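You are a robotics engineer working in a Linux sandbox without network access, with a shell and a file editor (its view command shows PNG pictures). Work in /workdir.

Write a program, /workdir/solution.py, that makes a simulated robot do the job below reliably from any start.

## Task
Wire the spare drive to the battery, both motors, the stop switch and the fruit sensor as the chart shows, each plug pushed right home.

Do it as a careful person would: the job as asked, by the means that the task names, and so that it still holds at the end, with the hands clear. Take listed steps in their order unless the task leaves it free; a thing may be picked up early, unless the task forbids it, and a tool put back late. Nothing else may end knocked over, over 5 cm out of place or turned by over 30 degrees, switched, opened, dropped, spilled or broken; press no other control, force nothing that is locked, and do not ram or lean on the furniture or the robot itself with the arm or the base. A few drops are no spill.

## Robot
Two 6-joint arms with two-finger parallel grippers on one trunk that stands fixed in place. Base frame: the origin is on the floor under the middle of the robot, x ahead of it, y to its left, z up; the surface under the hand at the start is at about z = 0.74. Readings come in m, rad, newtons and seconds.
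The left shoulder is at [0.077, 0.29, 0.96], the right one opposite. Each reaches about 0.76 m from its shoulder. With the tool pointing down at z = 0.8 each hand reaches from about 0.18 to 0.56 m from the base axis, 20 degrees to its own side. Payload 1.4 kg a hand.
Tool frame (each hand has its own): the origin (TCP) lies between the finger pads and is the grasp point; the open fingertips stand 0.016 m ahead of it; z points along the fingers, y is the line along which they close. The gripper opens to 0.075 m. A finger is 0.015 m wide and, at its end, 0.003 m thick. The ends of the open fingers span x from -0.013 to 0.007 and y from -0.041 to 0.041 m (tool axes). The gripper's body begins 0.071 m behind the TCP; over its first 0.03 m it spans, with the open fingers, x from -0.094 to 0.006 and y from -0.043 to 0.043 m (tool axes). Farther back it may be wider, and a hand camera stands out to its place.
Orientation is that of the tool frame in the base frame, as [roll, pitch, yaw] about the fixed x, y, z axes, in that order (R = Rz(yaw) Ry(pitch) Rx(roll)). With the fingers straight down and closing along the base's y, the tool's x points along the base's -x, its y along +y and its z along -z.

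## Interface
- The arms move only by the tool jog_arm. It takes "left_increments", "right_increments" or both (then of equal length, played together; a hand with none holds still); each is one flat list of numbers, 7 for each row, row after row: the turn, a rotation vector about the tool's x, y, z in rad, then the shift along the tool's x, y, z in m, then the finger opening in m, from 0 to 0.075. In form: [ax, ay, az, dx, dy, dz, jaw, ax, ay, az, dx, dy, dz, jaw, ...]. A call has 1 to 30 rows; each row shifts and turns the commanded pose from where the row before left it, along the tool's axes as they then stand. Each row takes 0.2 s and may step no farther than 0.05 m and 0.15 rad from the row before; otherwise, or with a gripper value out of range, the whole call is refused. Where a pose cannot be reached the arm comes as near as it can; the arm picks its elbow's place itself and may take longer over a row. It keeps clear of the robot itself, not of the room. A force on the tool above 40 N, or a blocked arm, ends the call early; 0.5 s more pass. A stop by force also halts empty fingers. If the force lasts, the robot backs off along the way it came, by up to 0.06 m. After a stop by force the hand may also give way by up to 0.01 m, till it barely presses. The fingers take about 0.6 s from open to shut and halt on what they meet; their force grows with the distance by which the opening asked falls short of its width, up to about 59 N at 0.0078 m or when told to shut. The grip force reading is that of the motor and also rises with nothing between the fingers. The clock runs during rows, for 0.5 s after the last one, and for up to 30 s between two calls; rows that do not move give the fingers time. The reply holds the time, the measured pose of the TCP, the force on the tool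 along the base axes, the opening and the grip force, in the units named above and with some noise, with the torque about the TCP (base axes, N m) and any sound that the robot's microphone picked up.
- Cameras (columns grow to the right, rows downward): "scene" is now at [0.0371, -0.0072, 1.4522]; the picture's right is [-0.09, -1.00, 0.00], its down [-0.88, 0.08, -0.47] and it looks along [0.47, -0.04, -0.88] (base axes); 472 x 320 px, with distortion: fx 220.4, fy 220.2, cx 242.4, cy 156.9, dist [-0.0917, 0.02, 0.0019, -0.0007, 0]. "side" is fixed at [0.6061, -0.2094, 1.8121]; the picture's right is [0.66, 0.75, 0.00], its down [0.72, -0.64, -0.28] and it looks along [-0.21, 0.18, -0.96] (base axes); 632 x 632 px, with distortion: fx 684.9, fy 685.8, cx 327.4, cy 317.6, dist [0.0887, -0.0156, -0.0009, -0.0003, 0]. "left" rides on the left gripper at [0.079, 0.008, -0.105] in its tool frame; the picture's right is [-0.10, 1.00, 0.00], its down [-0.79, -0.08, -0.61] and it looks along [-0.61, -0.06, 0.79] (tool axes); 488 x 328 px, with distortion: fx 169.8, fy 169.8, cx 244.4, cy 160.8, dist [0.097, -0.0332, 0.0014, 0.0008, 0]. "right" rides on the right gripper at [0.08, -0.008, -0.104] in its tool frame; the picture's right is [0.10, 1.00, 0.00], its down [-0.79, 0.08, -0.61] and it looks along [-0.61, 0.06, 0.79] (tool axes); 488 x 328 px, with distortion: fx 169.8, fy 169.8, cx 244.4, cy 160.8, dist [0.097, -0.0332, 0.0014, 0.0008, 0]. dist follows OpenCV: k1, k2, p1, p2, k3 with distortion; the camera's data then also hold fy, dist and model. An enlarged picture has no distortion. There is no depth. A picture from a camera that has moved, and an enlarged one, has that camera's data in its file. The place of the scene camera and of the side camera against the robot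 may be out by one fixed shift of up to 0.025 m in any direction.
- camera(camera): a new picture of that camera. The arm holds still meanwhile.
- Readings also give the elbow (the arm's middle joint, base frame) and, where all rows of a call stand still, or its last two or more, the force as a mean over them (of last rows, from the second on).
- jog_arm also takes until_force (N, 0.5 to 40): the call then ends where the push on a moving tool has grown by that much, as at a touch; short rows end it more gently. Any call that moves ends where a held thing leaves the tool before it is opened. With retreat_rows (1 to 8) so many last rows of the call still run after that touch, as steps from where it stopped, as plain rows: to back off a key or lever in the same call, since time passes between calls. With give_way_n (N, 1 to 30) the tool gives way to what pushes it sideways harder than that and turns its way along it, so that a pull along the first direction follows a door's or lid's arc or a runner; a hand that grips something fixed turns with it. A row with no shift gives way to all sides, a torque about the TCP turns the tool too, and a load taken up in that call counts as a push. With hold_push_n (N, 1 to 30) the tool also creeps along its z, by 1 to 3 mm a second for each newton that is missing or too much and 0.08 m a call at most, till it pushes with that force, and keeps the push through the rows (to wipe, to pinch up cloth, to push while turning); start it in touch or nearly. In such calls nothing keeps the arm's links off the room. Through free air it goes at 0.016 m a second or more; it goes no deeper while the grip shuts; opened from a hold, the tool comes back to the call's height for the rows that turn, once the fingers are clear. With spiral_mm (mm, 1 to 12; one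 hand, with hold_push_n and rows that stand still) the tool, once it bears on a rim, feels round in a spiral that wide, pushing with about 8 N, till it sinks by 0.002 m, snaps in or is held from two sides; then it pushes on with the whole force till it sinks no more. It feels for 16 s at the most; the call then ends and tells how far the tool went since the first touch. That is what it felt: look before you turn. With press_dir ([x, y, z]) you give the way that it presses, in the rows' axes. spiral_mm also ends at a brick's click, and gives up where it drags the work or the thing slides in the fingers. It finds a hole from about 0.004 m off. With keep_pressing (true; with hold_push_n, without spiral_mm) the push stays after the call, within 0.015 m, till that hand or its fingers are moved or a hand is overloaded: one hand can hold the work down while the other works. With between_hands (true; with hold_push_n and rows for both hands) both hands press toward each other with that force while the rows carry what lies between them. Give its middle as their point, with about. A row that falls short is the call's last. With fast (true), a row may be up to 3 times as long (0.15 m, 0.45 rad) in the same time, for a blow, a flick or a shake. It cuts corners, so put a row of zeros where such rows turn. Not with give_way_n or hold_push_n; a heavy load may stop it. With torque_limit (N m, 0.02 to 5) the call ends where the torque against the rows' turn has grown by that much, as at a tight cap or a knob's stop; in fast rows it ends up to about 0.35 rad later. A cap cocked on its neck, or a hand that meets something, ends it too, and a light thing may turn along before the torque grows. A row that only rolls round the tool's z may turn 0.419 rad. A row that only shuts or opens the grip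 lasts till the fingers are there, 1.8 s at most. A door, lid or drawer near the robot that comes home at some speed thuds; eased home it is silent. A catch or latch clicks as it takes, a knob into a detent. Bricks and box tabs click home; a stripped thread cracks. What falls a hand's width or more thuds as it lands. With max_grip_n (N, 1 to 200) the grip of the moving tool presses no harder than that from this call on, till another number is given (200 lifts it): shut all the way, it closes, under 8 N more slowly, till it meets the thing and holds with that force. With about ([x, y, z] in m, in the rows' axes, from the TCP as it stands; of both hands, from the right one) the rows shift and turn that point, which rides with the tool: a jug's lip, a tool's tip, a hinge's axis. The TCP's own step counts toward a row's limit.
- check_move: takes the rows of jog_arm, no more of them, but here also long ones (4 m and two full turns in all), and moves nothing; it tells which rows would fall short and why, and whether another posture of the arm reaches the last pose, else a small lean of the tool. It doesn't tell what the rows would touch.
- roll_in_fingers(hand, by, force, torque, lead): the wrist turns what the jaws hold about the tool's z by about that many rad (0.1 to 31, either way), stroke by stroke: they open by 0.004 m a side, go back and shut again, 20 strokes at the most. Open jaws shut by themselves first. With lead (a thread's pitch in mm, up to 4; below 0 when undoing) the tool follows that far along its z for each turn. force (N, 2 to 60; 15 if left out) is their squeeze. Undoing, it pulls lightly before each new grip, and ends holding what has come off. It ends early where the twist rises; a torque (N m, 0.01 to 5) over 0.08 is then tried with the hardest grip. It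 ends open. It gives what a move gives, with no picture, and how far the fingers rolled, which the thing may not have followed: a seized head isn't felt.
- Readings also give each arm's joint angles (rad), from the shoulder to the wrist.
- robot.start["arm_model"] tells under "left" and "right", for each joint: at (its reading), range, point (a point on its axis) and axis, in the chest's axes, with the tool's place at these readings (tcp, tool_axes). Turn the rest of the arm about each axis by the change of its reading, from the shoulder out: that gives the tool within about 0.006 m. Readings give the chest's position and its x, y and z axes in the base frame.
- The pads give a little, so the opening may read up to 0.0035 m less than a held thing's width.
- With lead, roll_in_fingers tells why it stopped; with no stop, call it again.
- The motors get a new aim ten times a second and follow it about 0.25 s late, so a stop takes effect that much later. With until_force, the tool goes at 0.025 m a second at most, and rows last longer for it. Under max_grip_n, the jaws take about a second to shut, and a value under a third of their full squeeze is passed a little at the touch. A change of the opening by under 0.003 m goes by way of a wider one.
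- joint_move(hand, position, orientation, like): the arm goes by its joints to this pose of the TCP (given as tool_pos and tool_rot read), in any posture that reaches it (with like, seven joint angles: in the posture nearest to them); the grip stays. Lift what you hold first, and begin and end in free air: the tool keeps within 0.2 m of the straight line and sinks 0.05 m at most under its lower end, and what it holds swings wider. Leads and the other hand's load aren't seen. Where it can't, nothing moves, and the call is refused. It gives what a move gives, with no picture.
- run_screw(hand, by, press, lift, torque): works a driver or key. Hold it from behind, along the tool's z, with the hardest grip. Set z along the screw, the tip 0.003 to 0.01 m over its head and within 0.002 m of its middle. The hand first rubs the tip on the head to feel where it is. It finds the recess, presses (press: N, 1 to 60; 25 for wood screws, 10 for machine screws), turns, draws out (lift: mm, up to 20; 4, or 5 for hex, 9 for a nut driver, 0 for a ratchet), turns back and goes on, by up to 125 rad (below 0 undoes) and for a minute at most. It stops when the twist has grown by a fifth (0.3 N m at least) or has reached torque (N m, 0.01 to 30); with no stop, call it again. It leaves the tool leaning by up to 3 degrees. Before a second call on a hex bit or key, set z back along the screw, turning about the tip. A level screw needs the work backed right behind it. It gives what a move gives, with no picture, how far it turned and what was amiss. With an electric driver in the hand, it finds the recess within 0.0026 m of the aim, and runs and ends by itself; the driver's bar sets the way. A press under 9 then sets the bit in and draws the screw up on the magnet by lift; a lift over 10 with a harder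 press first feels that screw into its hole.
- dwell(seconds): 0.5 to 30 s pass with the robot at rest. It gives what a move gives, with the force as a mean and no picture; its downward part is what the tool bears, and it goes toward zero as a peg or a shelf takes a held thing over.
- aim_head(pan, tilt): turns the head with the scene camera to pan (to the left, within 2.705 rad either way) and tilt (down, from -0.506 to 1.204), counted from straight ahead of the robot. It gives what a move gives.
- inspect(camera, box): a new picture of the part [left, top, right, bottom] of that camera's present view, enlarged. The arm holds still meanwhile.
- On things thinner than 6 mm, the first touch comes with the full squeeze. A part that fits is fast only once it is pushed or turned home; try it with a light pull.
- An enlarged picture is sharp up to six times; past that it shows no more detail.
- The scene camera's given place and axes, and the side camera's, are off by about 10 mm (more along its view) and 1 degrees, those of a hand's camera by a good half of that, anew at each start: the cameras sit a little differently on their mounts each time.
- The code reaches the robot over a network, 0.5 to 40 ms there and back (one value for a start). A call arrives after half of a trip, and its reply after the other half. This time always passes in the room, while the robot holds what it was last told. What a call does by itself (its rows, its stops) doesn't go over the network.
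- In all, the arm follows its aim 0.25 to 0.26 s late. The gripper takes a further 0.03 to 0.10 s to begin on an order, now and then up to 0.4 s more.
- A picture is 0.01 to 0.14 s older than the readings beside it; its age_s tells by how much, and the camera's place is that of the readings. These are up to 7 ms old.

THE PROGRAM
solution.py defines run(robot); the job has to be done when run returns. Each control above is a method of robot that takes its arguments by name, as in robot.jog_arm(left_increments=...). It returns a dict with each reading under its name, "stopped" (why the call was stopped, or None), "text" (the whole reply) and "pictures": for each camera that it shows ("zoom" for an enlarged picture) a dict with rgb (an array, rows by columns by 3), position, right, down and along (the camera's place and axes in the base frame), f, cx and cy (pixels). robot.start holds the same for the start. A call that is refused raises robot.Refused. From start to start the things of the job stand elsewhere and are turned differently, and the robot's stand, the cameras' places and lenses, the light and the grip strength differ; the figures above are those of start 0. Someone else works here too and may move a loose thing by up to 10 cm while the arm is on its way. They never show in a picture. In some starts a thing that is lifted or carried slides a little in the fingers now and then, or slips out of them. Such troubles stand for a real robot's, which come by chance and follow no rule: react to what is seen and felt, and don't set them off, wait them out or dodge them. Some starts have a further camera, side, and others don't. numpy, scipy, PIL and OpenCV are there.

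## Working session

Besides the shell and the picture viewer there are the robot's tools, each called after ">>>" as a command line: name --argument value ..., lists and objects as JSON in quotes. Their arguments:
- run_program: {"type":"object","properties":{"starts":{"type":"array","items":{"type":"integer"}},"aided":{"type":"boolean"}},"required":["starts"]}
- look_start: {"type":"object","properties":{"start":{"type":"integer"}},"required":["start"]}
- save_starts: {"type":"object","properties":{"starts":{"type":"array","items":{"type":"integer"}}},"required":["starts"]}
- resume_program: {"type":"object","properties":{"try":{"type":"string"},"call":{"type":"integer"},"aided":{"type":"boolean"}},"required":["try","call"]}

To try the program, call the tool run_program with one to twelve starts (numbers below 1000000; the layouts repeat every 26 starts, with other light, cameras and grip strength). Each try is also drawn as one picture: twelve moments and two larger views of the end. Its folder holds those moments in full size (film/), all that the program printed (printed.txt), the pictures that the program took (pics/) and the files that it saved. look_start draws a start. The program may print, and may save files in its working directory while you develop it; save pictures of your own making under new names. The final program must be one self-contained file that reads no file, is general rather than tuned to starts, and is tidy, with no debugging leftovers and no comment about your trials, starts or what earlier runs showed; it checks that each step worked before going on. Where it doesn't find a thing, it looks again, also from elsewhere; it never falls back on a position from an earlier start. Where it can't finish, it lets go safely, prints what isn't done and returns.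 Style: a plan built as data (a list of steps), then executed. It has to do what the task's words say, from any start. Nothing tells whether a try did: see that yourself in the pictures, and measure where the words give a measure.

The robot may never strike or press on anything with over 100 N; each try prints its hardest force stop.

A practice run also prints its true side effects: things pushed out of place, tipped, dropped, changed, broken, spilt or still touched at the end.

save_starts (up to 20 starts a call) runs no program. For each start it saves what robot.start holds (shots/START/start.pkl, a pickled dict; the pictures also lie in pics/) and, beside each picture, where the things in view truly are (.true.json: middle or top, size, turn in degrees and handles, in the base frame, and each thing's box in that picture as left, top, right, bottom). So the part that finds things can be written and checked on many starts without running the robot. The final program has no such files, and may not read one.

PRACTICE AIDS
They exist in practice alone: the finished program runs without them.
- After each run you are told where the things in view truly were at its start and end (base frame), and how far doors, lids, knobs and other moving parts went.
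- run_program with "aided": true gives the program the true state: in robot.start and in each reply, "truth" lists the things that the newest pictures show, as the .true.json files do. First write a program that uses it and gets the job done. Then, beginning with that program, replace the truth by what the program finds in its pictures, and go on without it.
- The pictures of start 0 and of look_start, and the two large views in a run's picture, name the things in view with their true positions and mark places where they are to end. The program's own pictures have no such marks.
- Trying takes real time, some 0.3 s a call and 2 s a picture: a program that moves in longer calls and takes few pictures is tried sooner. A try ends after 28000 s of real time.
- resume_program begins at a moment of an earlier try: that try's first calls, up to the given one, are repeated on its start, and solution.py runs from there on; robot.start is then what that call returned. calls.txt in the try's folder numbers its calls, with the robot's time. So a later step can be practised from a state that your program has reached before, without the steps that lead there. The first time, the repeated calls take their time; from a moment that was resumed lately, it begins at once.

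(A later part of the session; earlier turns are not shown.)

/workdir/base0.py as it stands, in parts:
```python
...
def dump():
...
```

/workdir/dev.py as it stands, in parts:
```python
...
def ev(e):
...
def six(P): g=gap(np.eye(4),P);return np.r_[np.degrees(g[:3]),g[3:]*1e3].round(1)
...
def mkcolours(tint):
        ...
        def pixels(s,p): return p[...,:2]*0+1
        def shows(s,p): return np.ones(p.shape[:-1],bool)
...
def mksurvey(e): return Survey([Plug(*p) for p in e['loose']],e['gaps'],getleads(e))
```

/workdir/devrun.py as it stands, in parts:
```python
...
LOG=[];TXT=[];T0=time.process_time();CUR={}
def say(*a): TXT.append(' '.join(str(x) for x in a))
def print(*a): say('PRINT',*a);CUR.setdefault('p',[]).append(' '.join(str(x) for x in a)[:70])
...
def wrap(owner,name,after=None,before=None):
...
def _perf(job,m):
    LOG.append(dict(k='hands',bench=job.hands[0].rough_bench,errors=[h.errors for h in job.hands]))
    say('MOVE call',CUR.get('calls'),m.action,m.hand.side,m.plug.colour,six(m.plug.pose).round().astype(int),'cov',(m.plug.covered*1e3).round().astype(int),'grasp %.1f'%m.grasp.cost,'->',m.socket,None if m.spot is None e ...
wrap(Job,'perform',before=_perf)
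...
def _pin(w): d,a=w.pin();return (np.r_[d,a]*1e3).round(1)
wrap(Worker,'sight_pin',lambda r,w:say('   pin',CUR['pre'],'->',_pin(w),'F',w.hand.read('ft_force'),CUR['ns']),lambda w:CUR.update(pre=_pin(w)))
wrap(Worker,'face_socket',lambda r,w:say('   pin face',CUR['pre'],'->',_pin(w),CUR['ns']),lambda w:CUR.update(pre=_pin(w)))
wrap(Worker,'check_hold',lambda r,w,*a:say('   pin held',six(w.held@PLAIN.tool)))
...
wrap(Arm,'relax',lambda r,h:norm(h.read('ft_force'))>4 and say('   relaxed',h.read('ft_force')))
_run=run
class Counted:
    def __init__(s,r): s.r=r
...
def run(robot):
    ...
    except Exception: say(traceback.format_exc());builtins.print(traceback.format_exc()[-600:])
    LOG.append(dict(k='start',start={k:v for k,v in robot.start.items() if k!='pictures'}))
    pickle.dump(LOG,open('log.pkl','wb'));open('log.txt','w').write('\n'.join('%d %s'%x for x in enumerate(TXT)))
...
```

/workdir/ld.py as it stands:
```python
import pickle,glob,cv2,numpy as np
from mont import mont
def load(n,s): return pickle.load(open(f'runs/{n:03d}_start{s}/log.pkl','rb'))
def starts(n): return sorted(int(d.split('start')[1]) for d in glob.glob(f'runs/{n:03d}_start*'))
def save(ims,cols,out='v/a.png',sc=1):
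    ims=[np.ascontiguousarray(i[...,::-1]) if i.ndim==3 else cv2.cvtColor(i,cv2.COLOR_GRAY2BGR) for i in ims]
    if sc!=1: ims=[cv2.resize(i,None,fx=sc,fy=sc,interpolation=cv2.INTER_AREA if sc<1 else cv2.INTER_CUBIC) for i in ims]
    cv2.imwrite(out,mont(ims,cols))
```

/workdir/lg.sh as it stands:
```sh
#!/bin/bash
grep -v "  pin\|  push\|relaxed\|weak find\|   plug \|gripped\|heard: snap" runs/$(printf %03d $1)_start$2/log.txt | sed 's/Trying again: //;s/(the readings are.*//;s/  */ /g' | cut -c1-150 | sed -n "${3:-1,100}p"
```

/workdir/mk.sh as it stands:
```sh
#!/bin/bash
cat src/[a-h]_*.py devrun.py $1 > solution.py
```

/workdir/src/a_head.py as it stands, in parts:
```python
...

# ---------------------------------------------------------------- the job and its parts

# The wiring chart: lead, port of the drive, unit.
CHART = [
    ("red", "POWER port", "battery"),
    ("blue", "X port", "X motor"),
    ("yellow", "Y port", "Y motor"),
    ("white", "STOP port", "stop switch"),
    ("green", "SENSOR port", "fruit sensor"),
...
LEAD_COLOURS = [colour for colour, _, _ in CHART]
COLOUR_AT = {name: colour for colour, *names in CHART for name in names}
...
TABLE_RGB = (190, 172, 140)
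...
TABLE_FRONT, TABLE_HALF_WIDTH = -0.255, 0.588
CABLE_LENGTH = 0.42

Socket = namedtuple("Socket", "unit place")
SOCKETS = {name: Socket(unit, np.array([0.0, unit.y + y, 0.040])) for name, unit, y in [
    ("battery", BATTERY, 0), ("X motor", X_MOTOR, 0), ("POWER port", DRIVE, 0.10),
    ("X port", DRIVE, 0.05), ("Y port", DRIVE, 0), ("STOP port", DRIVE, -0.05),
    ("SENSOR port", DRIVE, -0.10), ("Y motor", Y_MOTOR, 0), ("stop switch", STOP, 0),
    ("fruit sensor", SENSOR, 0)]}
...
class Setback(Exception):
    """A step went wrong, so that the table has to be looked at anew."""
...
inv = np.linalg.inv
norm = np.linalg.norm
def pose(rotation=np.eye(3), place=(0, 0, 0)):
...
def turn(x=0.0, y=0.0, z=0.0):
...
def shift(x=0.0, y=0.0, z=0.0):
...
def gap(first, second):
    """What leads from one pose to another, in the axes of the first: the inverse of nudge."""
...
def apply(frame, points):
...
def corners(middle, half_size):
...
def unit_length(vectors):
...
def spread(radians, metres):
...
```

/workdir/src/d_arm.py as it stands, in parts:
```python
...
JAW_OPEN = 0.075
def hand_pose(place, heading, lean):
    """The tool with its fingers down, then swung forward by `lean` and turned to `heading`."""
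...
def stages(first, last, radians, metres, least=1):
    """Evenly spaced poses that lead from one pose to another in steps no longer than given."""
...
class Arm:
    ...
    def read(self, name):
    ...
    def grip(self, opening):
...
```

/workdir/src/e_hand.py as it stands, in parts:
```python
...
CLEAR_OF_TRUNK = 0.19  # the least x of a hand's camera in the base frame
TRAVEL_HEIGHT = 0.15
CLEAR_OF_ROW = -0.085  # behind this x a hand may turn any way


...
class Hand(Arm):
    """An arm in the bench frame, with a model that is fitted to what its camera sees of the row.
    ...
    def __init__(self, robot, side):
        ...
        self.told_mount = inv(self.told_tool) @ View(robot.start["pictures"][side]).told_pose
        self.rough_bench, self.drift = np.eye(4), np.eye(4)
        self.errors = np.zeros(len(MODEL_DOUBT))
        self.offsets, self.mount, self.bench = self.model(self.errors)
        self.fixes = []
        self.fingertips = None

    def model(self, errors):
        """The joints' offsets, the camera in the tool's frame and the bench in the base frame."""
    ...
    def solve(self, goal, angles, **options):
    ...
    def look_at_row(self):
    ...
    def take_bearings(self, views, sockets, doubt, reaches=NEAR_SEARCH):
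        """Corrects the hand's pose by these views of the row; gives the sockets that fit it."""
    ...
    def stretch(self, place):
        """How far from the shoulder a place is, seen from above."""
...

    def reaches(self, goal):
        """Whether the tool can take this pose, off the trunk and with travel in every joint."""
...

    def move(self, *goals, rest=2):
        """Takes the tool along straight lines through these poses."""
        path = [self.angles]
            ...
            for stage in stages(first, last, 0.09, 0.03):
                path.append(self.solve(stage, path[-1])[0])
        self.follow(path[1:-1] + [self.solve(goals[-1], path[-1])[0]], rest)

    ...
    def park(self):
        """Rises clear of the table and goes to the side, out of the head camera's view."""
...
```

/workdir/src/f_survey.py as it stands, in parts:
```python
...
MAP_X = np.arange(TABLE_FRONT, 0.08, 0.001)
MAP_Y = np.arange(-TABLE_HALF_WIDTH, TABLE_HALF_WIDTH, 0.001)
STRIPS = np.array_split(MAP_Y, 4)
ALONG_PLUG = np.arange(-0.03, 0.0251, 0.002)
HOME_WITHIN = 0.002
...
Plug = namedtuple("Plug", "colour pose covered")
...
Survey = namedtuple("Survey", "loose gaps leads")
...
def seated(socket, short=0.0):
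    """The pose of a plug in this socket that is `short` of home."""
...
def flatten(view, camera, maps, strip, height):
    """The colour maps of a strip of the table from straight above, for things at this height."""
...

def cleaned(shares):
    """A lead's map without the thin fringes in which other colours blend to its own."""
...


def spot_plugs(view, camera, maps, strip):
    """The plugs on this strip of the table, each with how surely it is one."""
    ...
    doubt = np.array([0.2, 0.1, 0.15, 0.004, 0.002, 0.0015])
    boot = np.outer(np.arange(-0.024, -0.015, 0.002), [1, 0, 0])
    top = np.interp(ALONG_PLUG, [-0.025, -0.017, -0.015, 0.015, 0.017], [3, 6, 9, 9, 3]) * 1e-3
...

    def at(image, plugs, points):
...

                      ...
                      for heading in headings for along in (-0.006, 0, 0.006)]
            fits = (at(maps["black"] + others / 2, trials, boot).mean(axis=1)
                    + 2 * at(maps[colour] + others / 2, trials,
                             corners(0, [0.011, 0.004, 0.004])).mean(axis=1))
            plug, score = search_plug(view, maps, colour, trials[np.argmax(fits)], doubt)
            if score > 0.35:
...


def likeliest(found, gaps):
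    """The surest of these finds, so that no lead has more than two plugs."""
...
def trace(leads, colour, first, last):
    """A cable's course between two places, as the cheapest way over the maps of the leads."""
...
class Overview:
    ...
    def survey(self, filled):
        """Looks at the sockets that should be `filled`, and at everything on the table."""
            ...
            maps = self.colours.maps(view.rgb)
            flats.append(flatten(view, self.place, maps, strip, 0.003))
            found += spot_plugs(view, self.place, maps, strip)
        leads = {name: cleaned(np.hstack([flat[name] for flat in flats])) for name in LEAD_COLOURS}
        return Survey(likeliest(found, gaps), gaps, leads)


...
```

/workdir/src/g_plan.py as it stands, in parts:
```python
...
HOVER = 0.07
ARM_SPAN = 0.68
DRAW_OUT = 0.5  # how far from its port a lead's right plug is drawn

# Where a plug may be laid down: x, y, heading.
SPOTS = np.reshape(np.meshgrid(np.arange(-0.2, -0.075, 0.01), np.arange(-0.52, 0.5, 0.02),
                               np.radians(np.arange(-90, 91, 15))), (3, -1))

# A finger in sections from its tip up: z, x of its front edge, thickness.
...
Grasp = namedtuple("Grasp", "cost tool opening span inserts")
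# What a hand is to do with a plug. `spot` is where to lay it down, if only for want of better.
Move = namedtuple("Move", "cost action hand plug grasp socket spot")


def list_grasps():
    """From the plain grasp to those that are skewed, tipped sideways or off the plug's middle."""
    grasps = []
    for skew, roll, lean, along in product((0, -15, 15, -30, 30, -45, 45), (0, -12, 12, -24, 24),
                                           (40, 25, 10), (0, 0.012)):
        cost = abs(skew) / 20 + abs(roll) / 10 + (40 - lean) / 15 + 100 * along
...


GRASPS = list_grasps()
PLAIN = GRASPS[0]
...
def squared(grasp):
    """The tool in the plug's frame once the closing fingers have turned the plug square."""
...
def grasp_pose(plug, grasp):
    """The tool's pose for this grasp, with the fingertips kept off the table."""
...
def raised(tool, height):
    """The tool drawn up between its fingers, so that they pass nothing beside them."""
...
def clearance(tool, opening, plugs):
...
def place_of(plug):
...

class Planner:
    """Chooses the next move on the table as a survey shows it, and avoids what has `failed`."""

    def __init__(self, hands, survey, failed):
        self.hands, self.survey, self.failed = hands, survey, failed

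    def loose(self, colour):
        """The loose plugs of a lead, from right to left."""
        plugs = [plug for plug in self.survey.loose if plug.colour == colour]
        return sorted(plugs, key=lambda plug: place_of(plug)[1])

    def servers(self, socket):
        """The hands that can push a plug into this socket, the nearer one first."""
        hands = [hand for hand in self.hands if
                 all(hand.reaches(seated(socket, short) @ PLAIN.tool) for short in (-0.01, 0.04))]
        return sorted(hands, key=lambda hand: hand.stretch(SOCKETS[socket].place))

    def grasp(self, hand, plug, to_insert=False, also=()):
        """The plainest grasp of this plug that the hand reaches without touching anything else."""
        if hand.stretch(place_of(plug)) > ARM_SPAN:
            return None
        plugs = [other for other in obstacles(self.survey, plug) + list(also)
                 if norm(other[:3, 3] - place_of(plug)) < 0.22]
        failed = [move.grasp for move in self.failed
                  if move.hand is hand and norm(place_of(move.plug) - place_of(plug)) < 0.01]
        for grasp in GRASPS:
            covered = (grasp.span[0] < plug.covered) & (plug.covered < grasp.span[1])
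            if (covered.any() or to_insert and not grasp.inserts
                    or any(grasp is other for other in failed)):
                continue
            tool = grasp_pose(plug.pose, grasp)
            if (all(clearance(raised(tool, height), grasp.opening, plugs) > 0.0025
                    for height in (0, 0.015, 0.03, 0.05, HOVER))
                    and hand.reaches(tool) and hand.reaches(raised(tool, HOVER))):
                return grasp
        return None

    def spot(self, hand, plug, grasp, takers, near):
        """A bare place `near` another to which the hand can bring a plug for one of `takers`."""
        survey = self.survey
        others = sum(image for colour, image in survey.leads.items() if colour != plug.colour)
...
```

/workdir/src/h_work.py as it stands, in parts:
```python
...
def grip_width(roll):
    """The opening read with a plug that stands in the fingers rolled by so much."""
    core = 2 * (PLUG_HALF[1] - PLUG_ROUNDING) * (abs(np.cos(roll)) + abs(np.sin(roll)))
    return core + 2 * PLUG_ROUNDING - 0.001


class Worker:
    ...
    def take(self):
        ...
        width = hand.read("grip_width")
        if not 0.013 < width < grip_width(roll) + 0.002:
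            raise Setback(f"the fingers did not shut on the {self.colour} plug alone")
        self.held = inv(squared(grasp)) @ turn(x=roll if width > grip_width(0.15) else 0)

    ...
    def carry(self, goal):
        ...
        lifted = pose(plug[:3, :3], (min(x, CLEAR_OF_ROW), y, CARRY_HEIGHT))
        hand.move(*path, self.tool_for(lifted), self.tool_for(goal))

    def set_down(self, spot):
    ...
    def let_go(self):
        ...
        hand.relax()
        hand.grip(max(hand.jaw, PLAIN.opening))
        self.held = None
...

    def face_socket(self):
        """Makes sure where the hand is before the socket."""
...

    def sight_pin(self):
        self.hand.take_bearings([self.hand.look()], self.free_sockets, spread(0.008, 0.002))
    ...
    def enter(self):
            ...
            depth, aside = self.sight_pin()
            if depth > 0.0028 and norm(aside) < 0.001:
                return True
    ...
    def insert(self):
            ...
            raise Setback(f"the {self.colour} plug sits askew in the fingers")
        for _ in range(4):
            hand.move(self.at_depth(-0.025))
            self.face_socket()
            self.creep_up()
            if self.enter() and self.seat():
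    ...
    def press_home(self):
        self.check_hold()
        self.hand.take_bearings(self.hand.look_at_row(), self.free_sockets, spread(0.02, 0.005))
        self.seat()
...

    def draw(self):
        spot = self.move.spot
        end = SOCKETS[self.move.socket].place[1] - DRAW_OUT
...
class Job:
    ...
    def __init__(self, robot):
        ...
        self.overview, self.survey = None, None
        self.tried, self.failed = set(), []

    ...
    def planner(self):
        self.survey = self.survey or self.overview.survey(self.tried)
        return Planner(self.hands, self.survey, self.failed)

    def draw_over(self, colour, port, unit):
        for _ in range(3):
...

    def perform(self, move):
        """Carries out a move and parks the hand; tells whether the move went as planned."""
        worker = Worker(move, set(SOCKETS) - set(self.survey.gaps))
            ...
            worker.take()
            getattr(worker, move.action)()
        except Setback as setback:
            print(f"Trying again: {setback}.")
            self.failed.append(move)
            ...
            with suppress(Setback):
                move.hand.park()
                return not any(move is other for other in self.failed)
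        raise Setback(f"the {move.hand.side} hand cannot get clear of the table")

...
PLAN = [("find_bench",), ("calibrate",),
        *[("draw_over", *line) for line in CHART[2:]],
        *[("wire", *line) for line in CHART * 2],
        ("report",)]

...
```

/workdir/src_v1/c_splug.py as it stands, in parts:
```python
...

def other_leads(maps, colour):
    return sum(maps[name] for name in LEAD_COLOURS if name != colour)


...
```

View /workdir/v/a.png

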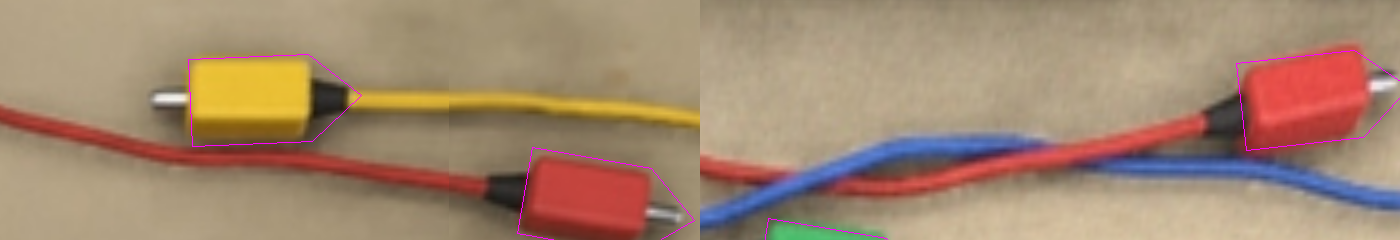

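```bash
cd /workdir && cat > t25.py <<'E'
from dev import *
e=[e for e in load(21,2) if e['k']=='survey'][0];C=mkcolours(e['tint']);cam=e['place']
P=sorted([Plug(*p) for p in e['loose'] if p[0]=='yellow'],key=lambda p:p.pose[1,3])[1].pose
doubt = np.array([0.2, 0.1, 0.15, 0.004, 0.002, 0.0015])
for v in e['views'][1:3]:
    v=ev(v);m=C.maps(v.rgb)
    px=v.pixels(apply(inv(cam)@P,np.outer(np.arange(-.03,.031,.002),[1,0,0])))[None]
    print(v.shows(px).astype(int))
    for k in ('black','white','yellow','blue'): print(k,sample(m[k],px).round(1))
    for F in (np.eye(4),turn(z=np.pi)): print(search_plug(v,m,'yellow',inv(cam)@P@F,doubt)[1])
E
python t25.py
```

```text
[[0 0 0 0 1 1 1 1 1 1 1 1 1 1 1 1 1 1 1 1 1 1 1 1 1 1 1 1 1 1 1]]
black [[0.  0.  0.  0.  0.  0.  0.  0.  0.  0.  0.  0.  0.  0.  0.  0.  0.  0.  0.  0.  0.  0.  0.  0.  0.5 0.8 0.4 0.  0.  0.  0. ]]
white [[0.3 0.3 0.3 0.7 0.9 0.9 0.8 0.  0.  0.  0.  0.  0.  0.  0.  0.  0.  0.  0.  0.  0.  0.  0.  0.  0.  0.  0.  0.  0.  0.  0. ]]
yellow [[0.  0.  0.  0.  0.  0.  0.  0.  1.  1.  1.  1.  1.  1.  1.  1.  1.  1.  1.  1.  1.  1.  1.  0.6 0.  0.  0.  0.6 1.  1.  1. ]]
blue [[0. 0. 0. 0. 0. 0. 0. 0. 0. 0. 0. 0. 0. 0. 0. 0. 0. 0. 0. 0. 0. 0. 0. 0. 0. 0. 0. 0. 0. 0. 0.]]
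0.66993207
0.7176747
[[1 1 1 1 1 1 1 1 1 1 1 1 1 1 1 1 1 1 1 1 1 1 1 1 1 1 1 1 1 1 1]]
black [[0.  0.  0.  0.  0.  0.  0.  0.  0.  0.  0.  0.  0.  0.  0.  0.  0.  0.  0.  0.  0.  0.  0.  0.  0.6 0.8 0.4 0.  0.  0.  0. ]]
white [[0.  0.  0.1 0.7 0.9 0.9 0.8 0.  0.  0.  0.  0.  0.  0.  0.  0.  0.  0.  0.  0.  0.  0.  0.  0.  0.  0.  0.  0.  0.  0.  0. ]]
yellow [[0.  0.  0.  0.  0.  0.  0.  0.  1.  1.  1.  1.  1.  1.  1.  1.  1.  1.  1.  1.  1.  1.  1.  0.5 0.  0.  0.  0.8 1.  1.  1. ]]
blue [[0. 0. 0. 0. 0. 0. 0. 0. 0. 0. 0. 0. 0. 0. 0. 0. 0. 0. 0. 0. 0. 0. 0. 0. 0. 0. 0. 0. 0. 0. 0.]]
0.66430706
0.7096425
```

```bash
cd /workdir && cp -r src src_v2 && python - <<'E'
p='src/f_survey.py';s=open(p).read()
a=s.index('def cleaned');b=s.index('def spot_plugs')
s=s[:a]+s[b:]
s=s.replace('''        leads = {name: cleaned(np.hstack([flat[name] for flat in flats])) for name in LEAD_COLOURS}
''','''        leads = {name: np.clip(3 * np.hstack([flat[name] for flat in flats]) - 0.7, 0, 1)
                 for name in LEAD_COLOURS}
''')
s=s.replace('''            flats.append(flatten(view, self.place, maps, strip, 0.003))
            found += spot_plugs(view, self.place, maps, strip)
''','''            found += spot_plugs(view, self.place, maps, strip)
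            maps["white"] *= self.colours.outshines_table(view.rgb)
            flats.append(flatten(view, self.place, maps, strip, 0.003))
''')
s=s.replace('''            fits = (at(maps["black"] + others / 2, trials, boot).mean(axis=1)
                    + 2 * at(maps[colour] + others / 2, trials,
                             corners(0, [0.011, 0.004, 0.004])).mean(axis=1))
''','''            fits = sum(at(image, trials, points).mean(axis=1) for image, points in [
                (maps["black"], boot), (maps[colour] + others / 2, boot - [0.011, 0, 0]),
                (2 * maps[colour] + others, corners(0, [0.011, 0.004, 0.004]))])
''')
s=s.replace('''    boot = np.outer(np.arange(-0.024, -0.015, 0.002), [1, 0, 0])''','''    boot = np.outer(np.arange(-0.023, -0.016, 0.002), [1, 0, 0])''')
open(p,'w').write(s)
p='src/c_splug.py';s=open(p).read()
s=s.replace('''

def other_leads(''','''
    def outshines_table(self, rgb):
        """Tells a white cable from the grey fringes of the others."""
        return rgb.mean(axis=2) > min(1.1 * np.mean(self.tint * TABLE_RGB), 240)


def other_leads(''')
open(p,'w').write(s)
E
cat > t24.py <<'E'
from dev import *
import collections,sys
def redo(e):
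    C=mkcolours(e['tint']);found=[];flats=[]
    for v,strip in zip(e['views'],STRIPS):
        v=ev(v);m=C.maps(v.rgb);found+=spot_plugs(v,e['place'],m,strip);m['white']*=C.outshines_table(v.rgb);flats.append(flatten(v,e['place'],m,strip,.003))
    return Survey(likeliest(found,e['gaps']),e['gaps'],{n:np.clip(3*np.hstack([f[n] for f in flats])-.7,0,1) for n in LEAD_COLOURS})
if __name__=='__main__':
  out={}
  for s in range(8):
    for i,e in enumerate([e for e in load(21,s) if e['k']=='survey'][:9]):
        S=redo(e);O=mksurvey(e);o=[]
        if i==0: out[s]=(S,[x for x in load(21,s) if x['k']=='hands'][0])
        for p in S.loose:
            q=[x for x in O.loose if x.colour==p.colour and norm(x.pose[:3,3]-p.pose[:3,3])<.012]
            if not q: o.append('NEW '+p.colour)
            elif q[0].pose[:3,0]@p.pose[:3,0]<.9: o.append('TURNED %s %s'%(p.colour,six(p.pose)[2:5]))
        if len(S.loose)<len(O.loose): o.append('FEWER')
        for c in LEAD_COLOURS:
            P=[p for p in S.loose if p.colour==c]
            if len(P)<2 or i>1: continue
            co=trace(S.leads,c,*[p.pose[:3,3] for p in P])
            o.append('%s(%d):%s'%(c[0],len(co.points),{str(a)[0]:b for a,b in collections.Counter(co.under).items() if a}))
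        if o: print(s,i,*o)
  pickle.dump({s:([tuple(p) for p in S.loose],S.leads,h) for s,(S,h) in out.items()},open('t24.pkl','wb'))
E
python t24.py
```

```text
0 0 r(236):{'y': 16} b(233):{} y(234):{} w(234):{} g(233):{}
0 1 r(234):{} b(233):{} y(234):{} w(234):{} g(234):{}
1 0 r(231):{'y': 19} b(234):{} y(234):{} w(234):{'b': 13} g(233):{}
1 1 r(231):{'y': 9} b(234):{} y(230):{'r': 3} w(234):{'b': 13} g(234):{}
1 7 TURNED green [ 118.3 -121.4  -53.8]
2 0 TURNED yellow [  87.  -185.    50.5] r(232):{} b(233):{} y(234):{} w(234):{} g(232):{}
2 1 TURNED yellow [  89.2 -181.8  -32. ] r(232):{} b(233):{} y(235):{} w(234):{} g(232):{}
2 2 TURNED yellow [  89.3 -181.9  -31.9]
2 3 TURNED yellow [  89.1 -181.8  -32. ]
2 4 TURNED yellow [  89.2 -181.9  -32. ]
3 0 r(228):{'g': 4} b(234):{} y(235):{} w(236):{'g': 13} g(234):{}
3 1 TURNED yellow [  87.1 -166.9  -30.7] r(228):{'g': 5} b(234):{} y(235):{} w(237):{'g': 15} g(234):{}
3 2 TURNED yellow [  87.  -166.9  -30.6]
3 4 TURNED yellow [  91.8 -175.8  -26. ]
3 6 TURNED yellow [  91.4 -176.4  -24.9]
3 7 TURNED yellow [  90.1 -176.3  -24.7]
4 0 r(231):{} b(234):{} y(233):{} w(234):{} g(233):{'w': 15}
4 1 r(231):{} b(234):{} y(233):{} w(236):{} g(233):{'w': 14}
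4 6 TURNED yellow [  84.6 -166.1   -1.6]
4 7 TURNED yellow [  88.2 -165.9   -1.6]
4 8 NEW white
5 0 r(234):{} b(233):{} y(234):{} w(235):{} g(232):{}
5 1 r(234):{} b(233):{} y(234):{} w(235):{} g(232):{}
6 0 r(234):{'b': 21} b(231):{'r': 14} y(234):{} w(235):{} g(233):{'b': 27, 'r': 12}
6 1 TURNED yellow [  88.5 -170.3  -30.4] r(235):{'b': 21} b(231):{'r': 14} y(235):{} w(234):{} g(232):{'b': 27, 'r': 13}
6 2 TURNED yellow [  87.9 -170.4  -30.3]
6 4 TURNED red [-34.8 -19.5 -59.8]
6 5 TURNED red [-29.1 -20.5 -60.2]
7 0 r(235):{} b(233):{} y(235):{} w(233):{} g(230):{}
7 1 r(234):{} b(233):{} y(233):{} w(233):{} g(230):{}
```

```bash
cd /workdir && python - <<'E'
p='src/g_plan.py';s=open(p).read()
s=s.replace('''DRAW_OUT = 0.5  # how far from its port a lead's right plug is drawn
''','''MOST_RELAYS = 3  # how often a lead is lifted off others
''')
s=s.replace('''# Where a plug may be laid down: x, y, heading.
SPOTS = np.reshape(np.meshgrid(np.arange(-0.2, -0.075, 0.01), np.arange(-0.52, 0.5, 0.02),
                               np.radians(np.arange(-90, 91, 15))), (3, -1))
''','''# Where a plug may be laid down: x, y, heading.
SPOT_X, SPOT_Y = np.arange(-0.2, -0.075, 0.01), np.arange(-0.52, 0.53, 0.02)
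SPOTS = np.reshape(np.meshgrid(SPOT_X, SPOT_Y, np.radians(np.arange(-90, 91, 15))), (3, -1))
''')
s=s.replace('''# What a hand is to do with a plug. `spot` is where to lay it down, if only for want of better.
Move = namedtuple("Move", "cost action hand plug grasp socket spot")
''','''# What a hand is to do with a plug. `spot` is where to lay it down, if only for want of better.
Move = namedtuple("Move", "cost action hand plug grasp socket spot hoist", defaults=[None] * 3)
# Where a lead is lifted until it hangs free of all others, and where its lower plug is landed.
Hoist = namedtuple("Hoist", "foot landing")
''')
s=s.replace('''product((0, -15, 15, -30, 30, -45, 45), (0, -12, 12, -24, 24),
                                           (40, 25, 10), (0, 0.012)):''','''product((0, -15, 15, -30, 30), (0, -12, 12, -24, 24),
                                           (40, 25, 10, 0), (0, 0.012)):''')
a=s.index('class Planner')
s=s[:a]+'''class Planner:
    """Chooses the next move on the table as a survey shows it.

    A lead's first plug is brought to its socket by way of a hoist, so that the lead comes to lie
    on top of all others, with its second plug on the bare table toward the end of the row.
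    """

    def __init__(self, hands, survey, done, failed):
        self.hands, self.survey, self.done, self.failed = hands, survey, done, failed
        self.anchored = {COLOUR_AT[socket] for socket in survey.gaps}

    def loose(self, colour):
        return [plug for plug in self.survey.loose if plug.colour == colour]

    def owner(self, colour):
        """The hand on the side of the unit that this lead goes to."""
        unit = CHART[LEAD_COLOURS.index(colour)][2]
        return self.hands[int(SOCKETS[unit].place[1] < 0)]

    def servers(self, socket):
        """The hands that can push a plug into this socket, the nearer one first."""
        hands = [hand for hand in self.hands if
                 all(hand.reaches(seated(socket, short) @ PLAIN.tool) for short in (-0.01, 0.04))]
        return sorted(hands, key=lambda hand: hand.stretch(SOCKETS[socket].place))

    def room(self, colours, places):
        """How far these places are from the leads of these colours."""
        taken = sum((self.survey.leads[colour] for colour in colours), np.zeros(MAP_SHAPE)) > 0.5
        distances = cv2.distanceTransform((~taken).astype(np.uint8), cv2.DIST_L2, 3)
        return 0.001 * sample(distances, 1000 * (places[..., 1::-1] - [MAP_Y[0], MAP_X[0]]))

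    def course(self, plug):
        """The cable's course from this plug to the lead's other loose one, if that is in sight."""
        ends = [other for other in self.loose(plug.colour) if other is not plug] or [plug]
        return trace(self.survey.leads, plug.colour, place_of(plug), place_of(ends[0]))

    def topmost(self, colour):
        """The loose lead that has to be lifted first for this one to come free."""
        pile = [colour]
        for lead in pile:
            under = [name for plug in self.loose(lead)[:1] for name in self.course(plug).under]
            above = [name for name in LEAD_COLOURS
                     if under.count(name) >= 3 and name not in {*pile, *self.anchored}
                     and sum(move.plug.colour == name for move in self.done) < MOST_RELAYS]
            pile += sorted(above, key=under.count)[-1:]
        return pile[-1]

    def foot(self, plug):
        """Where to hoist a lead: it is peeled off the table up to where another lies over it."""
        points, under = self.course(plug)
        free = np.sum(np.cumsum(under != "") < 2)
        return np.array([-0.125, points[-1 if free == len(points) else max(0, free - 50), 1], 0])

    def grasp(self, hand, plug, to_insert=False):
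        """The plainest grasp of this plug that the hand reaches without touching anything else."""
        if hand.stretch(place_of(plug)) > ARM_SPAN:
            return None
        plugs = [other for other in obstacles(self.survey, plug)
                 if norm(other[:3, 3] - place_of(plug)) < 0.22]
        failed = [move.grasp for move in self.failed
                  if move.hand is hand and norm(place_of(move.plug) - place_of(plug)) < 0.01]
        for grasp in GRASPS:
            covered = (grasp.span[0] < plug.covered) & (plug.covered < grasp.span[1])
            if (covered.any() or to_insert and not grasp.inserts
                    or any(grasp is other for other in failed)):
                continue
            tool = grasp_pose(plug.pose, grasp)
            if (all(clearance(raised(tool, height), grasp.opening, plugs) > 0.0025
                    for height in (0, 0.015, 0.03, 0.05, HOVER))
                    and hand.reaches(tool) and hand.reaches(raised(tool, HOVER))):
                return grasp
        return None

    def spot(self, move, takers, near, far_end):
        """A bare place `near` another to which the move can bring its plug for one of `takers`."""
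        hand, plug = move.hand, move.plug
        x, y, heading = SPOTS
        places = np.column_stack([x, y, 0 * x + PLUG_HALF[2]])
        ways = np.column_stack([np.cos(heading), np.sin(heading), 0 * x])
        axes = places + np.multiply.outer([-0.025, -0.01, 0.005, 0.018], ways)
        free = self.room(set(LEAD_COLOURS) - {plug.colour}, axes).min(axis=0)
        costs = norm((places - near) * [10, 4, 0], axis=1) + 60 * np.maximum(0.022 - free, 0)
        costs += 10 * np.maximum(TABLE_FRONT + 0.06 - (x - 0.08 * ways[:, 0]), 0)
        costs -= 0.4 * (unit_length(places - far_end) * ways).sum(axis=1)
        if plug.colour in self.anchored:
            costs[norm(places - 0.06 * ways - far_end, axis=1) > CABLE_LENGTH - 0.08] = np.inf
            costs[norm(places - place_of(plug), axis=1) < 0.04] = np.inf
        plugs = obstacles(self.survey, plug)
        for index in np.argsort(costs)[:np.isfinite(costs).sum()]:
            spot = shift(*places[index]) @ turn(z=heading[index])
            able = [taker for taker in takers if taker.stretch(places[index]) < ARM_SPAN]
            if (able and hand.stretch(places[index]) < ARM_SPAN
                    and clearance(spot @ PLAIN.tool, 0.04, plugs) > 0.008
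                    and clearance(spot @ squared(move.grasp), 0.03, plugs) > 0.005
                    and hand.reaches(spot @ squared(move.grasp))
                    and any(all(taker.reaches(spot @ turn(z=skew) @ PLAIN.tool)
                                for skew in (-0.15, 0.15)) for taker in able)):
                return spot
        return None

    def lane(self, move, held_y, way):
        """Where a hoisted lead is best laid: the place of the held plug, about at `held_y`, and
        that of the hanging one, which lies toward greater y if `way` is 1."""
        held = np.array(list(product(SPOT_X, held_y + np.arange(-0.06, 0.07, 0.02), SPOT_X)))
        hanging = np.column_stack([held[:, 2], held[:, 1] + way * LEAD_LENGTH])
        lines = np.linspace(held[:, :2], hanging, 48, axis=1)
        others = set(LEAD_COLOURS) - {move.plug.colour}
        crowding = np.maximum(0.03 - self.room(others - self.anchored, lines), 0)
        costs = 300 * crowding.mean(axis=1) + abs(held[:, 1] - held_y)
        costs += 30 * np.maximum(0.03 - self.room(others, lines[:, [0, -1]]), 0).sum(axis=1)
        costs += 20 * np.maximum(abs(lines[:, [0, -1], 0] + 0.135) - 0.04, 0).sum(axis=1)
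        costs += 100 * np.maximum(abs(lines[..., 1]).max(axis=1) - SPOT_Y[-1], 0)
        costs += [100 * max(move.hand.stretch([*place, 0]) - HOIST_SPAN, 0) for place in hanging]
        return np.c_[lines[np.argmin(costs), [0, -1]], np.zeros(2)]

    def landing(self, move):
        """A bare place for a hoisted lead's lower plug, out along the row from its socket."""
        hand = move.hand
        aim = [-0.125, SOCKETS[move.socket].place[1] + 0.41 * hand.sign, 0]
        places = np.array([place for place in product(SPOT_X, SPOT_Y, [0])
                           if hand.stretch(place) < HOIST_SPAN])
        free = self.room(set(LEAD_COLOURS) - {move.plug.colour}, places[None])[0]
        return places[np.argmin(norm(places - aim, axis=1) + 4 * np.maximum(0.04 - free, 0))]

    def grips(self, colour):
        """The moves that take up this lead to lay it down, the easiest first."""
        moves = [Move(grasp.cost + 6 * (hand is not self.owner(colour)), "lay_down", hand, plug,
                      grasp) for hand in self.hands for plug in self.loose(colour)
                 for grasp in [self.grasp(hand, plug)] if grasp]
        return sorted(moves, key=lambda move: move.cost)

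    def relaying(self, colour):
        """The move that lays a whole lead anew, with a plug where its own hand can take it."""
        owner = self.owner(colour)
        for move in self.grips(colour):
            held_y = 0.48 * owner.sign if move.hand is owner else -owner.bench[1, 3] / 2
            near, landing = self.lane(move, held_y, -owner.sign)
            spot = self.spot(move, [owner], near, landing)
            if spot is not None:
                return move._replace(spot=spot, hoist=Hoist(self.foot(move.plug), landing))
        return None

    def insertion(self, hands, colour, socket):
        """The easiest move by which one of these hands inserts a loose plug of this lead."""
        return cheapest(Move(grasp.cost + rank, "insert", hand, plug, grasp, socket)
                        for rank, hand in enumerate(hands) for plug in self.loose(colour)
                        for grasp in [self.grasp(hand, plug, to_insert=True)] if grasp)

    def uncovering(self, colour):
        top = self.topmost(colour)
        return None if top == colour else self.relaying(top)

    def fetching(self, colour, port, unit):
        """The next move that brings a plug of this lead beyond its unit, where no loop will lie."""
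        owner = self.owner(colour)
        if colour in self.anchored or any(
                owner.sign * (place_of(plug) - SOCKETS[unit].place)[1] > 0
                and self.grasp(owner, plug) for plug in self.loose(colour)):
            return None
        return self.uncovering(colour) or self.relaying(colour)

    def first_plug(self, colour, port, unit):
        owner = self.owner(colour)
        move = self.insertion([owner], colour, port if owner in self.servers(port) else unit)
        if move is None:
            return self.relaying(colour)
        landing = self.landing(move)
        spot = self.spot(move, [owner], [-0.125, SOCKETS[move.socket].place[1], 0], landing)
        return move._replace(spot=spot, hoist=Hoist(self.foot(move.plug), landing))

    def second_plug(self, colour, filled, socket):
        takers, anchor = self.servers(socket), seated(filled, 0.025)[:3, 3]
        near = [-0.125, SOCKETS[socket].place[1], 0]
        move = self.insertion(takers, colour, socket)
        if move:
            return move._replace(spot=self.spot(move, takers, near, anchor))
        for move in self.grips(colour):
            spot = self.spot(move, takers, near, anchor)
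            if spot is not None:
                return move._replace(spot=spot)
        return None

    def wiring(self, colour, port, unit):
        """The next move for a line of the chart, or None if it is wired or no move is possible."""
        gaps = self.survey.gaps
        for socket in port, unit:
            if gaps.get(socket, 0) > HOME_WITHIN:
                plug = Plug(colour, seated(socket, gaps[socket]), np.zeros(0))
                return cheapest(Move(0, "press_home", hand, plug, PLAIN, socket)
                                for hand in self.servers(socket))
        if colour not in self.anchored:
            return self.uncovering(colour) or self.first_plug(colour, port, unit)
        filled, socket = (port, unit) if port in gaps else (unit, port)
        return None if socket in gaps else self.second_plug(colour, filled, socket)
'''
open(p,'w').write(s)

p='src/a_head.py';s=open(p).read()
s=s.replace('CABLE_LENGTH = 0.42\n','CABLE_LENGTH = 0.42\nLEAD_LENGTH = 0.47  # from the middle of one plug to that of the other\n')
open(p,'w').write(s)
p='src/f_survey.py';s=open(p).read()
s=s.replace('STRIPS = np','MAP_SHAPE = len(MAP_X), len(MAP_Y)\nSTRIPS = np')
open(p,'w').write(s)

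p='src/e_hand.py';s=open(p).read()
s=s.replace('''TRAVEL_HEIGHT = 0.15
''','''TRAVEL_HEIGHT = 0.15
HOIST_HEIGHT, HOIST_SPAN = 0.55, 0.55
''')
s=s.replace('''    def reaches(self, goal):''','''    def aloft(self, place):
        """The tool held level and outward, high over this place or as near as it gets in y."""
        shoulder = apply(inv(self.bench), self.chain.pivots[0])
        ahead = place[0] - shoulder[0]
        aside = np.clip(place[1] - shoulder[1], *np.sqrt(HOIST_SPAN ** 2 - ahead ** 2) * [[-1], [1]])
        return hand_pose((place[0], shoulder[1] + aside, HOIST_HEIGHT), np.arctan2(aside, ahead),
                         np.pi / 2)

    def reaches(self, goal):''').replace('''        aside = np.clip(place[1] - shoulder[1], *np.sqrt(HOIST_SPAN ** 2 - ahead ** 2) * [[-1], [1]])
''','''        farthest = np.sqrt(HOIST_SPAN ** 2 - ahead ** 2)
        aside = np.clip(place[1] - shoulder[1], -farthest, farthest)
''')
s=s.replace('''    def move(self, *goals, rest=2):
        """Takes the tool along straight lines through these poses."""''','''    def move(self, *goals, rest=2):
        """Takes the tool along straight lines through these poses, turning it as best it can."""''')
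s=s.replace('path.append(self.solve(stage, path[-1])[0])','path.append(self.solve(stage, path[-1], turn_weight=0.06)[0])')
s=s.replace('''        self.drift = np.eye(4)
        x, y, z = self.tool[:3, 3]
''','''        self.drift = np.eye(4)
        self.jaw = JAW_OPEN
        x, y, z = self.tool[:3, 3]
''')
open(p,'w').write(s)

p='src/h_work.py';s=open(p).read()
s=s.replace('''    core = 2 * (PLUG_HALF[1] - PLUG_ROUNDING) * (abs(np.cos(roll)) + abs(np.sin(roll)))
    return core + 2 * PLUG_ROUNDING - 0.001
''','''    return 0.0145 * (abs(np.cos(roll)) + abs(np.sin(roll))) + 0.0006
''')
s=s.replace("width < grip_width(roll) + 0.002:","width < grip_width(abs(roll) + 0.05) + 0.0015:")
s=s.replace("if width > grip_width(0.15) else 0","if width > grip_width(0.1) else 0")
s=s.replace('''        hand.move(*path, self.tool_for(lifted), self.tool_for(goal))
''','''        path.append(self.tool_for(lifted))
        if self.move.hoist:
            foot, landing = map(self.aloft, self.move.hoist)
            hand.move(*path, foot, landing, rest=10)
            path = [shift(z=LEAD_LENGTH + 0.02 - HOIST_HEIGHT) @ landing]
        hand.move(*path, self.tool_for(goal))

    def aloft(self, place):
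        """The tool's pose at which the lead hangs free over this place."""
        tool = self.hand.aloft(place)
        return shift(*(tool[:3, 3] - apply(tool @ self.held, [-0.06, 0, 0]))[:2]) @ tool
''')
s=s.replace("hand.grip(max(hand.jaw, PLAIN.opening))","hand.grip(max(hand.jaw, PLAIN.opening, hand.read(\"grip_width\") + 0.01 * (hand.jaw == 0)))")
a=s.index('    def face_socket');b=s.index('    def sight_pin')
s=s[:a]+'''    def face_socket(self, doubt, reaches):
        """Makes sure where the hand is before the socket."""
        views = self.hand.look_at_row()
        self.hand.drift = np.eye(4)
        self.hand.take_bearings(views, self.free_sockets, doubt, reaches)

'''+s[b:]
s=s.replace("if depth > 0.0028 and norm(aside) < 0.001:","if depth > 0.0028 and norm(aside) < 0.001 or depth > 0.004 and norm(aside) < 0.0025:")
s=s.replace('''        for _ in range(4):
            hand.move(self.at_depth(-0.025))
            self.face_socket()
''','''        for search in [(spread(0.02, 0.005), NEAR_SEARCH), (spread(0.03, 0.01), WIDE_SEARCH)] * 2:
            hand.move(self.at_depth(-0.025))
            self.face_socket(*search)
''')
s=s.replace("self.hand.take_bearings(self.hand.look_at_row(), self.free_sockets, spread(0.02, 0.005))","self.face_socket(spread(0.02, 0.005), NEAR_SEARCH)")
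a=s.index('\n    def draw(self)');b=s.index('\n\n# ---------------------------------------------------------------- the job')
s=s[:a]+s[b:]
s=s.replace("self.tried, self.failed = set(), []","self.tried, self.done, self.failed = set(), [], []")
s=s.replace("Planner(self.hands, self.survey, self.failed)","Planner(self.hands, self.survey, self.done, self.failed)")
a=s.index('    def draw_over');b=s.index('    def perform')
s=s[:a]+'''    def work_on(self, next_move, line):
        for _ in range(MOVES_PER_LEAD):
            move = next_move(self.planner(), *line)
            if move is None:
                return
            self.perform(move)

    def fetch(self, *line):
        self.work_on(Planner.fetching, line)

    def wire(self, *line):
        self.work_on(Planner.wiring, line)

'''+s[b:]
s=s.replace('''        """Carries out a move and parks the hand; tells whether the move went as planned."""''','''        """Carries out a move and parks the hand."""''')
s=s.replace('''            getattr(worker, move.action)()
''','''            getattr(worker, move.action)()
            self.done.append(move)
''')
s=s.replace('''                move.hand.park()
                return not any(move is other for other in self.failed)
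''','''                return move.hand.park()
''')
s=s.replace('''        *[("draw_over", *line) for line in CHART[2:]],
        *[("wire", *line) for line in CHART * 2],
''','''        *[("wire", *line) for line in CHART[:2]],
        *[("fetch", *line) for line in CHART[3:]],
        *[("wire", *line) for line in CHART[2:] + CHART],
''')
open(p,'w').write(s)

p='devrun.py';s=open(p).read()
s=s.replace("six(m.spot)[2:5].round().astype(int));","six(m.spot)[2:5].round().astype(int),m.hoist and (np.array(m.hoist)[:,:2].ravel()*1e3).round().astype(int));")
s=s.replace("wrap(Worker,'face_socket',lambda r,w:say('   pin face',CUR['pre'],'->',_pin(w),CUR['ns']),lambda w:","wrap(Worker,'face_socket',lambda r,w,*a:say('   pin face',CUR['pre'],'->',_pin(w),CUR['ns']),lambda w,*a:")
s=s.replace("_run=run\n","""PLAYS=[]
def _play(h,commands,rest,**k): PLAYS.append([len(TXT),CUR.get('calls'),h.side,h.motors.copy(),h.lead.copy(),np.array(commands),k])
def _played(h,reply): PLAYS and PLAYS[-1].append((reply[h.side+'_joint angles'],reply[h.side+'_ft_force'],reply[h.side+'_moment'],reply[h.side+'_grip_width'],reply.get('text','')[:200] if 'short' in reply.get('text','') else ''))
wrap(Arm,'play',before=_play);wrap(Arm,'take_in',before=_played)
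wrap(Hand,'grip',lambda r,h,o:o==0 and say('   width',h.read('grip_width')))
def _aloft(r,h,*a,**k):
    if k.get('rest')==10:
        say('   aloft F',h.read('ft_force'))
        if SNAP: LOG.append(dict(k='snap',n=len(TXT),jpg=cv2.imencode('.jpg',h.robot.camera(camera='scene')['pictures']['scene']['rgb'][...,::-1])[1]))
SNAP=1
wrap(Hand,'move',_aloft)
def _limit(job,m):
    if CUR.get('calls',0)>950: raise Setback('dev limit')
wrap(Job,'perform',before=_limit)
_run=run
""")
s=s.replace("LOG.append(dict(k='start',","LOG.append(dict(k='plays',plays=PLAYS));LOG.append(dict(k='start',")
open(p,'w').write(s)
E
sed -i 's/gripped\\|/gripped\\|   width\\|/' lg.sh
cat > t19.py <<'E'
from dev import *
import sys
D=pickle.load(open('t24.pkl','rb'))
def mkhands(run,s,h):
    st=[e for e in load(run,s) if e['k']=='start'][0]['start'];st['pictures']=pickle.load(open('shots/%d/start.pkl'%(s%26),'rb'))['pictures']
    class RB: start=st
    hs=[Hand(RB,'left'),Hand(RB,'right')]
    for x,er in zip(hs,h['errors']): x.rough_bench=h['bench'];x.errors=er;x.offsets,x.mount,x.bench=x.model(er)
    return hs
def sm(m): return m and (m.action,m.hand.side,m.plug.colour,six(m.plug.pose)[2:5].round().tolist(),round(m.grasp.cost,1),m.socket,None if m.spot is None else six(m.spot)[2:5].round().tolist(),m.hoist and (np.array(m.hoist)[:,:2]*1e3).round().tolist())
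def dry(m):
    h=m.hand;w=Worker(m,set());w.held=inv(squared(m.grasp));T=grasp_pose(m.plug.pose,m.grasp)
    h.motors=h.solve(T,h.chain.rest)[0];h.lead=np.zeros(6);out=[]
    goals=[];mv=Hand.move
    def move(*g,rest=2):
        q=h.angles;wp=wr=wj=0
        for a,b in zip((h.tool,*g),g):
            for st in stages(a,b,.09,.03):
                q2=h.solve(st,q,turn_weight=.06)[0];wj=max(wj,abs(q2-q).max());q=q2;h.motors=q;e=gap(st,h.tool);wp=max(wp,norm(e[3:]));wr=max(wr,norm(e[:3]))
        out.append('%.0fmm %.0fdeg step %.2f'%(wp*1e3,np.degrees(wr),wj))
    h.move=move
    w.carry(shift(CLEAR_OF_ROW,SOCKETS[m.socket].place[1],CARRY_HEIGHT) if m.socket else shift(z=CARRY_HEIGHT)@m.spot);del h.move
    return out
if __name__=='__main__':
  for s,(lo,leads,h) in D.items():
    hs=mkhands(21,s,h);P=Planner(hs,Survey([Plug(*p) for p in lo],{},leads),[],[]);print(s,h['bench'][:2,3])
    for line in CHART[:2]+CHART[4:]:
        t=time.time();m=P.wiring(*line) if line[0]!='green' else P.fetching(*line);print('  ',line[0],*(sm(m) or [None]),'%.1fs'%(time.time()-t),m and dry(m))
E
python t19.py
```

```text
0 [0.471  0.0189]
   red lay_down right yellow [84.0, -180.0, 147.0] 0.0 None [-90.0, -170.0, -480.0] [[-125.0, -318.0], [-160.0, -10.0]] 0.4s ['0mm 0deg step 0.12', '0mm 0deg step 0.16']
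   blue insert left blue [86.0, -34.0, 30.0] 2.7 X port [-90.0, -130.0, 80.0] [[-125.0, -434.0], [-130.0, 460.0]] 0.2s ['0mm 0deg step 0.18', '0mm 0deg step 0.16']
   green lay_down right green [-93.0, -80.0, 0.0] 2.5 None [-90.0, -170.0, -480.0] [[-125.0, 464.0], [-160.0, -10.0]] 0.3s ['0mm 0deg step 0.15', '0mm 0deg step 0.11']
1 [ 0.4943 -0.0868]
   red lay_down right yellow [90.0, -195.0, 109.0] 0.0 None [-90.0, -170.0, -480.0] [[-125.0, -358.0], [-170.0, -10.0]] 0.5s ['0mm 0deg step 0.12', '0mm 0deg step 0.16']
   blue lay_down left blue [88.0, -111.0, 138.0] 2.5 None [90.0, -90.0, 480.0] [[-125.0, -328.0], [-150.0, -10.0]] 0.4s ['0mm 0deg step 0.12', '0mm 0deg step 0.12']
   green lay_down right green [-90.0, -72.0, -49.0] 1.5 None [-90.0, -170.0, -440.0] [[-125.0, 416.0], [-160.0, 30.0]] 0.2s ['0mm 0deg step 0.17', '0mm 0deg step 0.11']
2 [ 0.4832 -0.1044]
   red insert left red [-100.0, -210.0, -34.0] 0.0 POWER port [-90.0, -130.0, 100.0] [[-125.0, 428.0], [-130.0, 500.0]] 0.2s ['0mm 0deg step 0.12', '0mm 0deg step 0.16']
   blue lay_down left blue [89.0, -56.0, 81.0] 2.5 None [90.0, -90.0, 460.0] [[-125.0, -384.0], [-150.0, -10.0]] 0.3s ['0mm 0deg step 0.13', '0mm 0deg step 0.12']
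   green lay_down right green [-97.0, -81.0, -60.0] 1.5 None [-90.0, -150.0, -500.0] [[-125.0, 402.0], [-150.0, -10.0]] 0.2s ['0mm 0deg step 0.16', '0mm 0deg step 0.11']
3 [ 0.4982 -0.1149]
   red lay_down right green [-95.0, -82.0, -100.0] 1.5 None [-90.0, -140.0, -480.0] [[-125.0, 366.0], [-100.0, -10.0]] 0.4s ['0mm 0deg step 0.16', '0mm 0deg step 0.11']
   blue lay_down left blue [88.0, -32.0, 34.0] 4.9 None [90.0, -170.0, 500.0] [[-125.0, -432.0], [-200.0, 50.0]] 0.4s ['24mm 10deg step 0.40', '0mm 0deg step 0.11']
   green lay_down right green [-95.0, -82.0, -100.0] 1.5 None [-90.0, -140.0, -480.0] [[-125.0, 366.0], [-100.0, -10.0]] 0.3s ['0mm 0deg step 0.16', '0mm 0deg step 0.11']
4 [ 0.5327 -0.077 ]
   red insert left red [-104.0, -217.0, -164.0] 0.0 POWER port [-90.0, -140.0, 100.0] [[-125.0, 296.0], [-130.0, 500.0]] 0.2s ['0mm 0deg step 0.20', '0mm 0deg step 0.16']
   blue insert left blue [91.0, -111.0, 179.0] 1.5 X port [-90.0, -130.0, 40.0] [[-125.0, -288.0], [-130.0, 460.0]] 0.2s ['0mm 0deg step 0.14', '0mm 0deg step 0.16']
   green lay_down right white [89.0, -36.0, 63.0] 1.2 None [-90.0, -160.0, -520.0] [[-125.0, -404.0], [-140.0, -50.0]] 0.4s ['0mm 0deg step 0.12', '0mm 0deg step 0.16']
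5 [0.5347 0.0079]
   red insert left red [-95.0, -202.0, -74.0] 0.0 POWER port [-90.0, -120.0, 100.0] [[-125.0, 392.0], [-130.0, 500.0]] 0.2s ['0mm 0deg step 0.11', '0mm 0deg step 0.16']
   blue insert left blue [93.0, -49.0, 66.0] 2.7 X port [-90.0, -120.0, 100.0] [[-125.0, -398.0], [-130.0, 460.0]] 0.2s ['0mm 0deg step 0.19', '0mm 0deg step 0.16']
   green lay_down right green [-97.0, -26.0, -25.0] 6.1 None [-90.0, -150.0, -520.0] [[-125.0, 438.0], [-140.0, -50.0]] 0.3s ['0mm 0deg step 0.19', '0mm 0deg step 0.11']
6 [ 0.5299 -0.0576]
   red lay_down left blue [98.0, -81.0, 65.0] 2.5 None [90.0, -100.0, 520.0] [[-125.0, 4.0], [-140.0, 50.0]] 0.4s ['0mm 0deg step 0.18', '0mm 0deg step 0.11']
   blue lay_down left red [97.0, -62.0, 297.0] 0.8 None [90.0, -100.0, 520.0] [[-125.0, 62.0], [-140.0, 50.0]] 0.6s ['0mm 0deg step 0.12', '0mm 0deg step 0.11']
   green lay_down left red [97.0, -62.0, 297.0] 0.8 None [90.0, -100.0, 520.0] [[-125.0, 62.0], [-140.0, 50.0]] 0.7s ['0mm 0deg step 0.12', '0mm 0deg step 0.11']
7 [0.5346 0.0589]
   red insert left red [-93.0, -200.0, -105.0] 0.0 POWER port [-90.0, -130.0, 120.0] [[-125.0, 362.0], [-130.0, 500.0]] 0.2s ['0mm 0deg step 0.11', '0mm 0deg step 0.16']
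   blue insert left blue [94.0, -48.0, 38.0] 2.7 X port [-90.0, -130.0, 120.0] [[-125.0, -426.0], [-130.0, 460.0]] 0.2s ['0mm 0deg step 0.17', '0mm 0deg step 0.16']
   green lay_down right green [-96.0, -144.0, -137.0] 2.5 None [-90.0, -110.0, -520.0] [[-125.0, 320.0], [-80.0, -50.0]] 0.3s ['0mm 0deg step 0.12', '0mm 0deg step 0.12']
```

```bash
cd /workdir && ./mk.sh && python -c "import solution"
```

```text
(no output)
```

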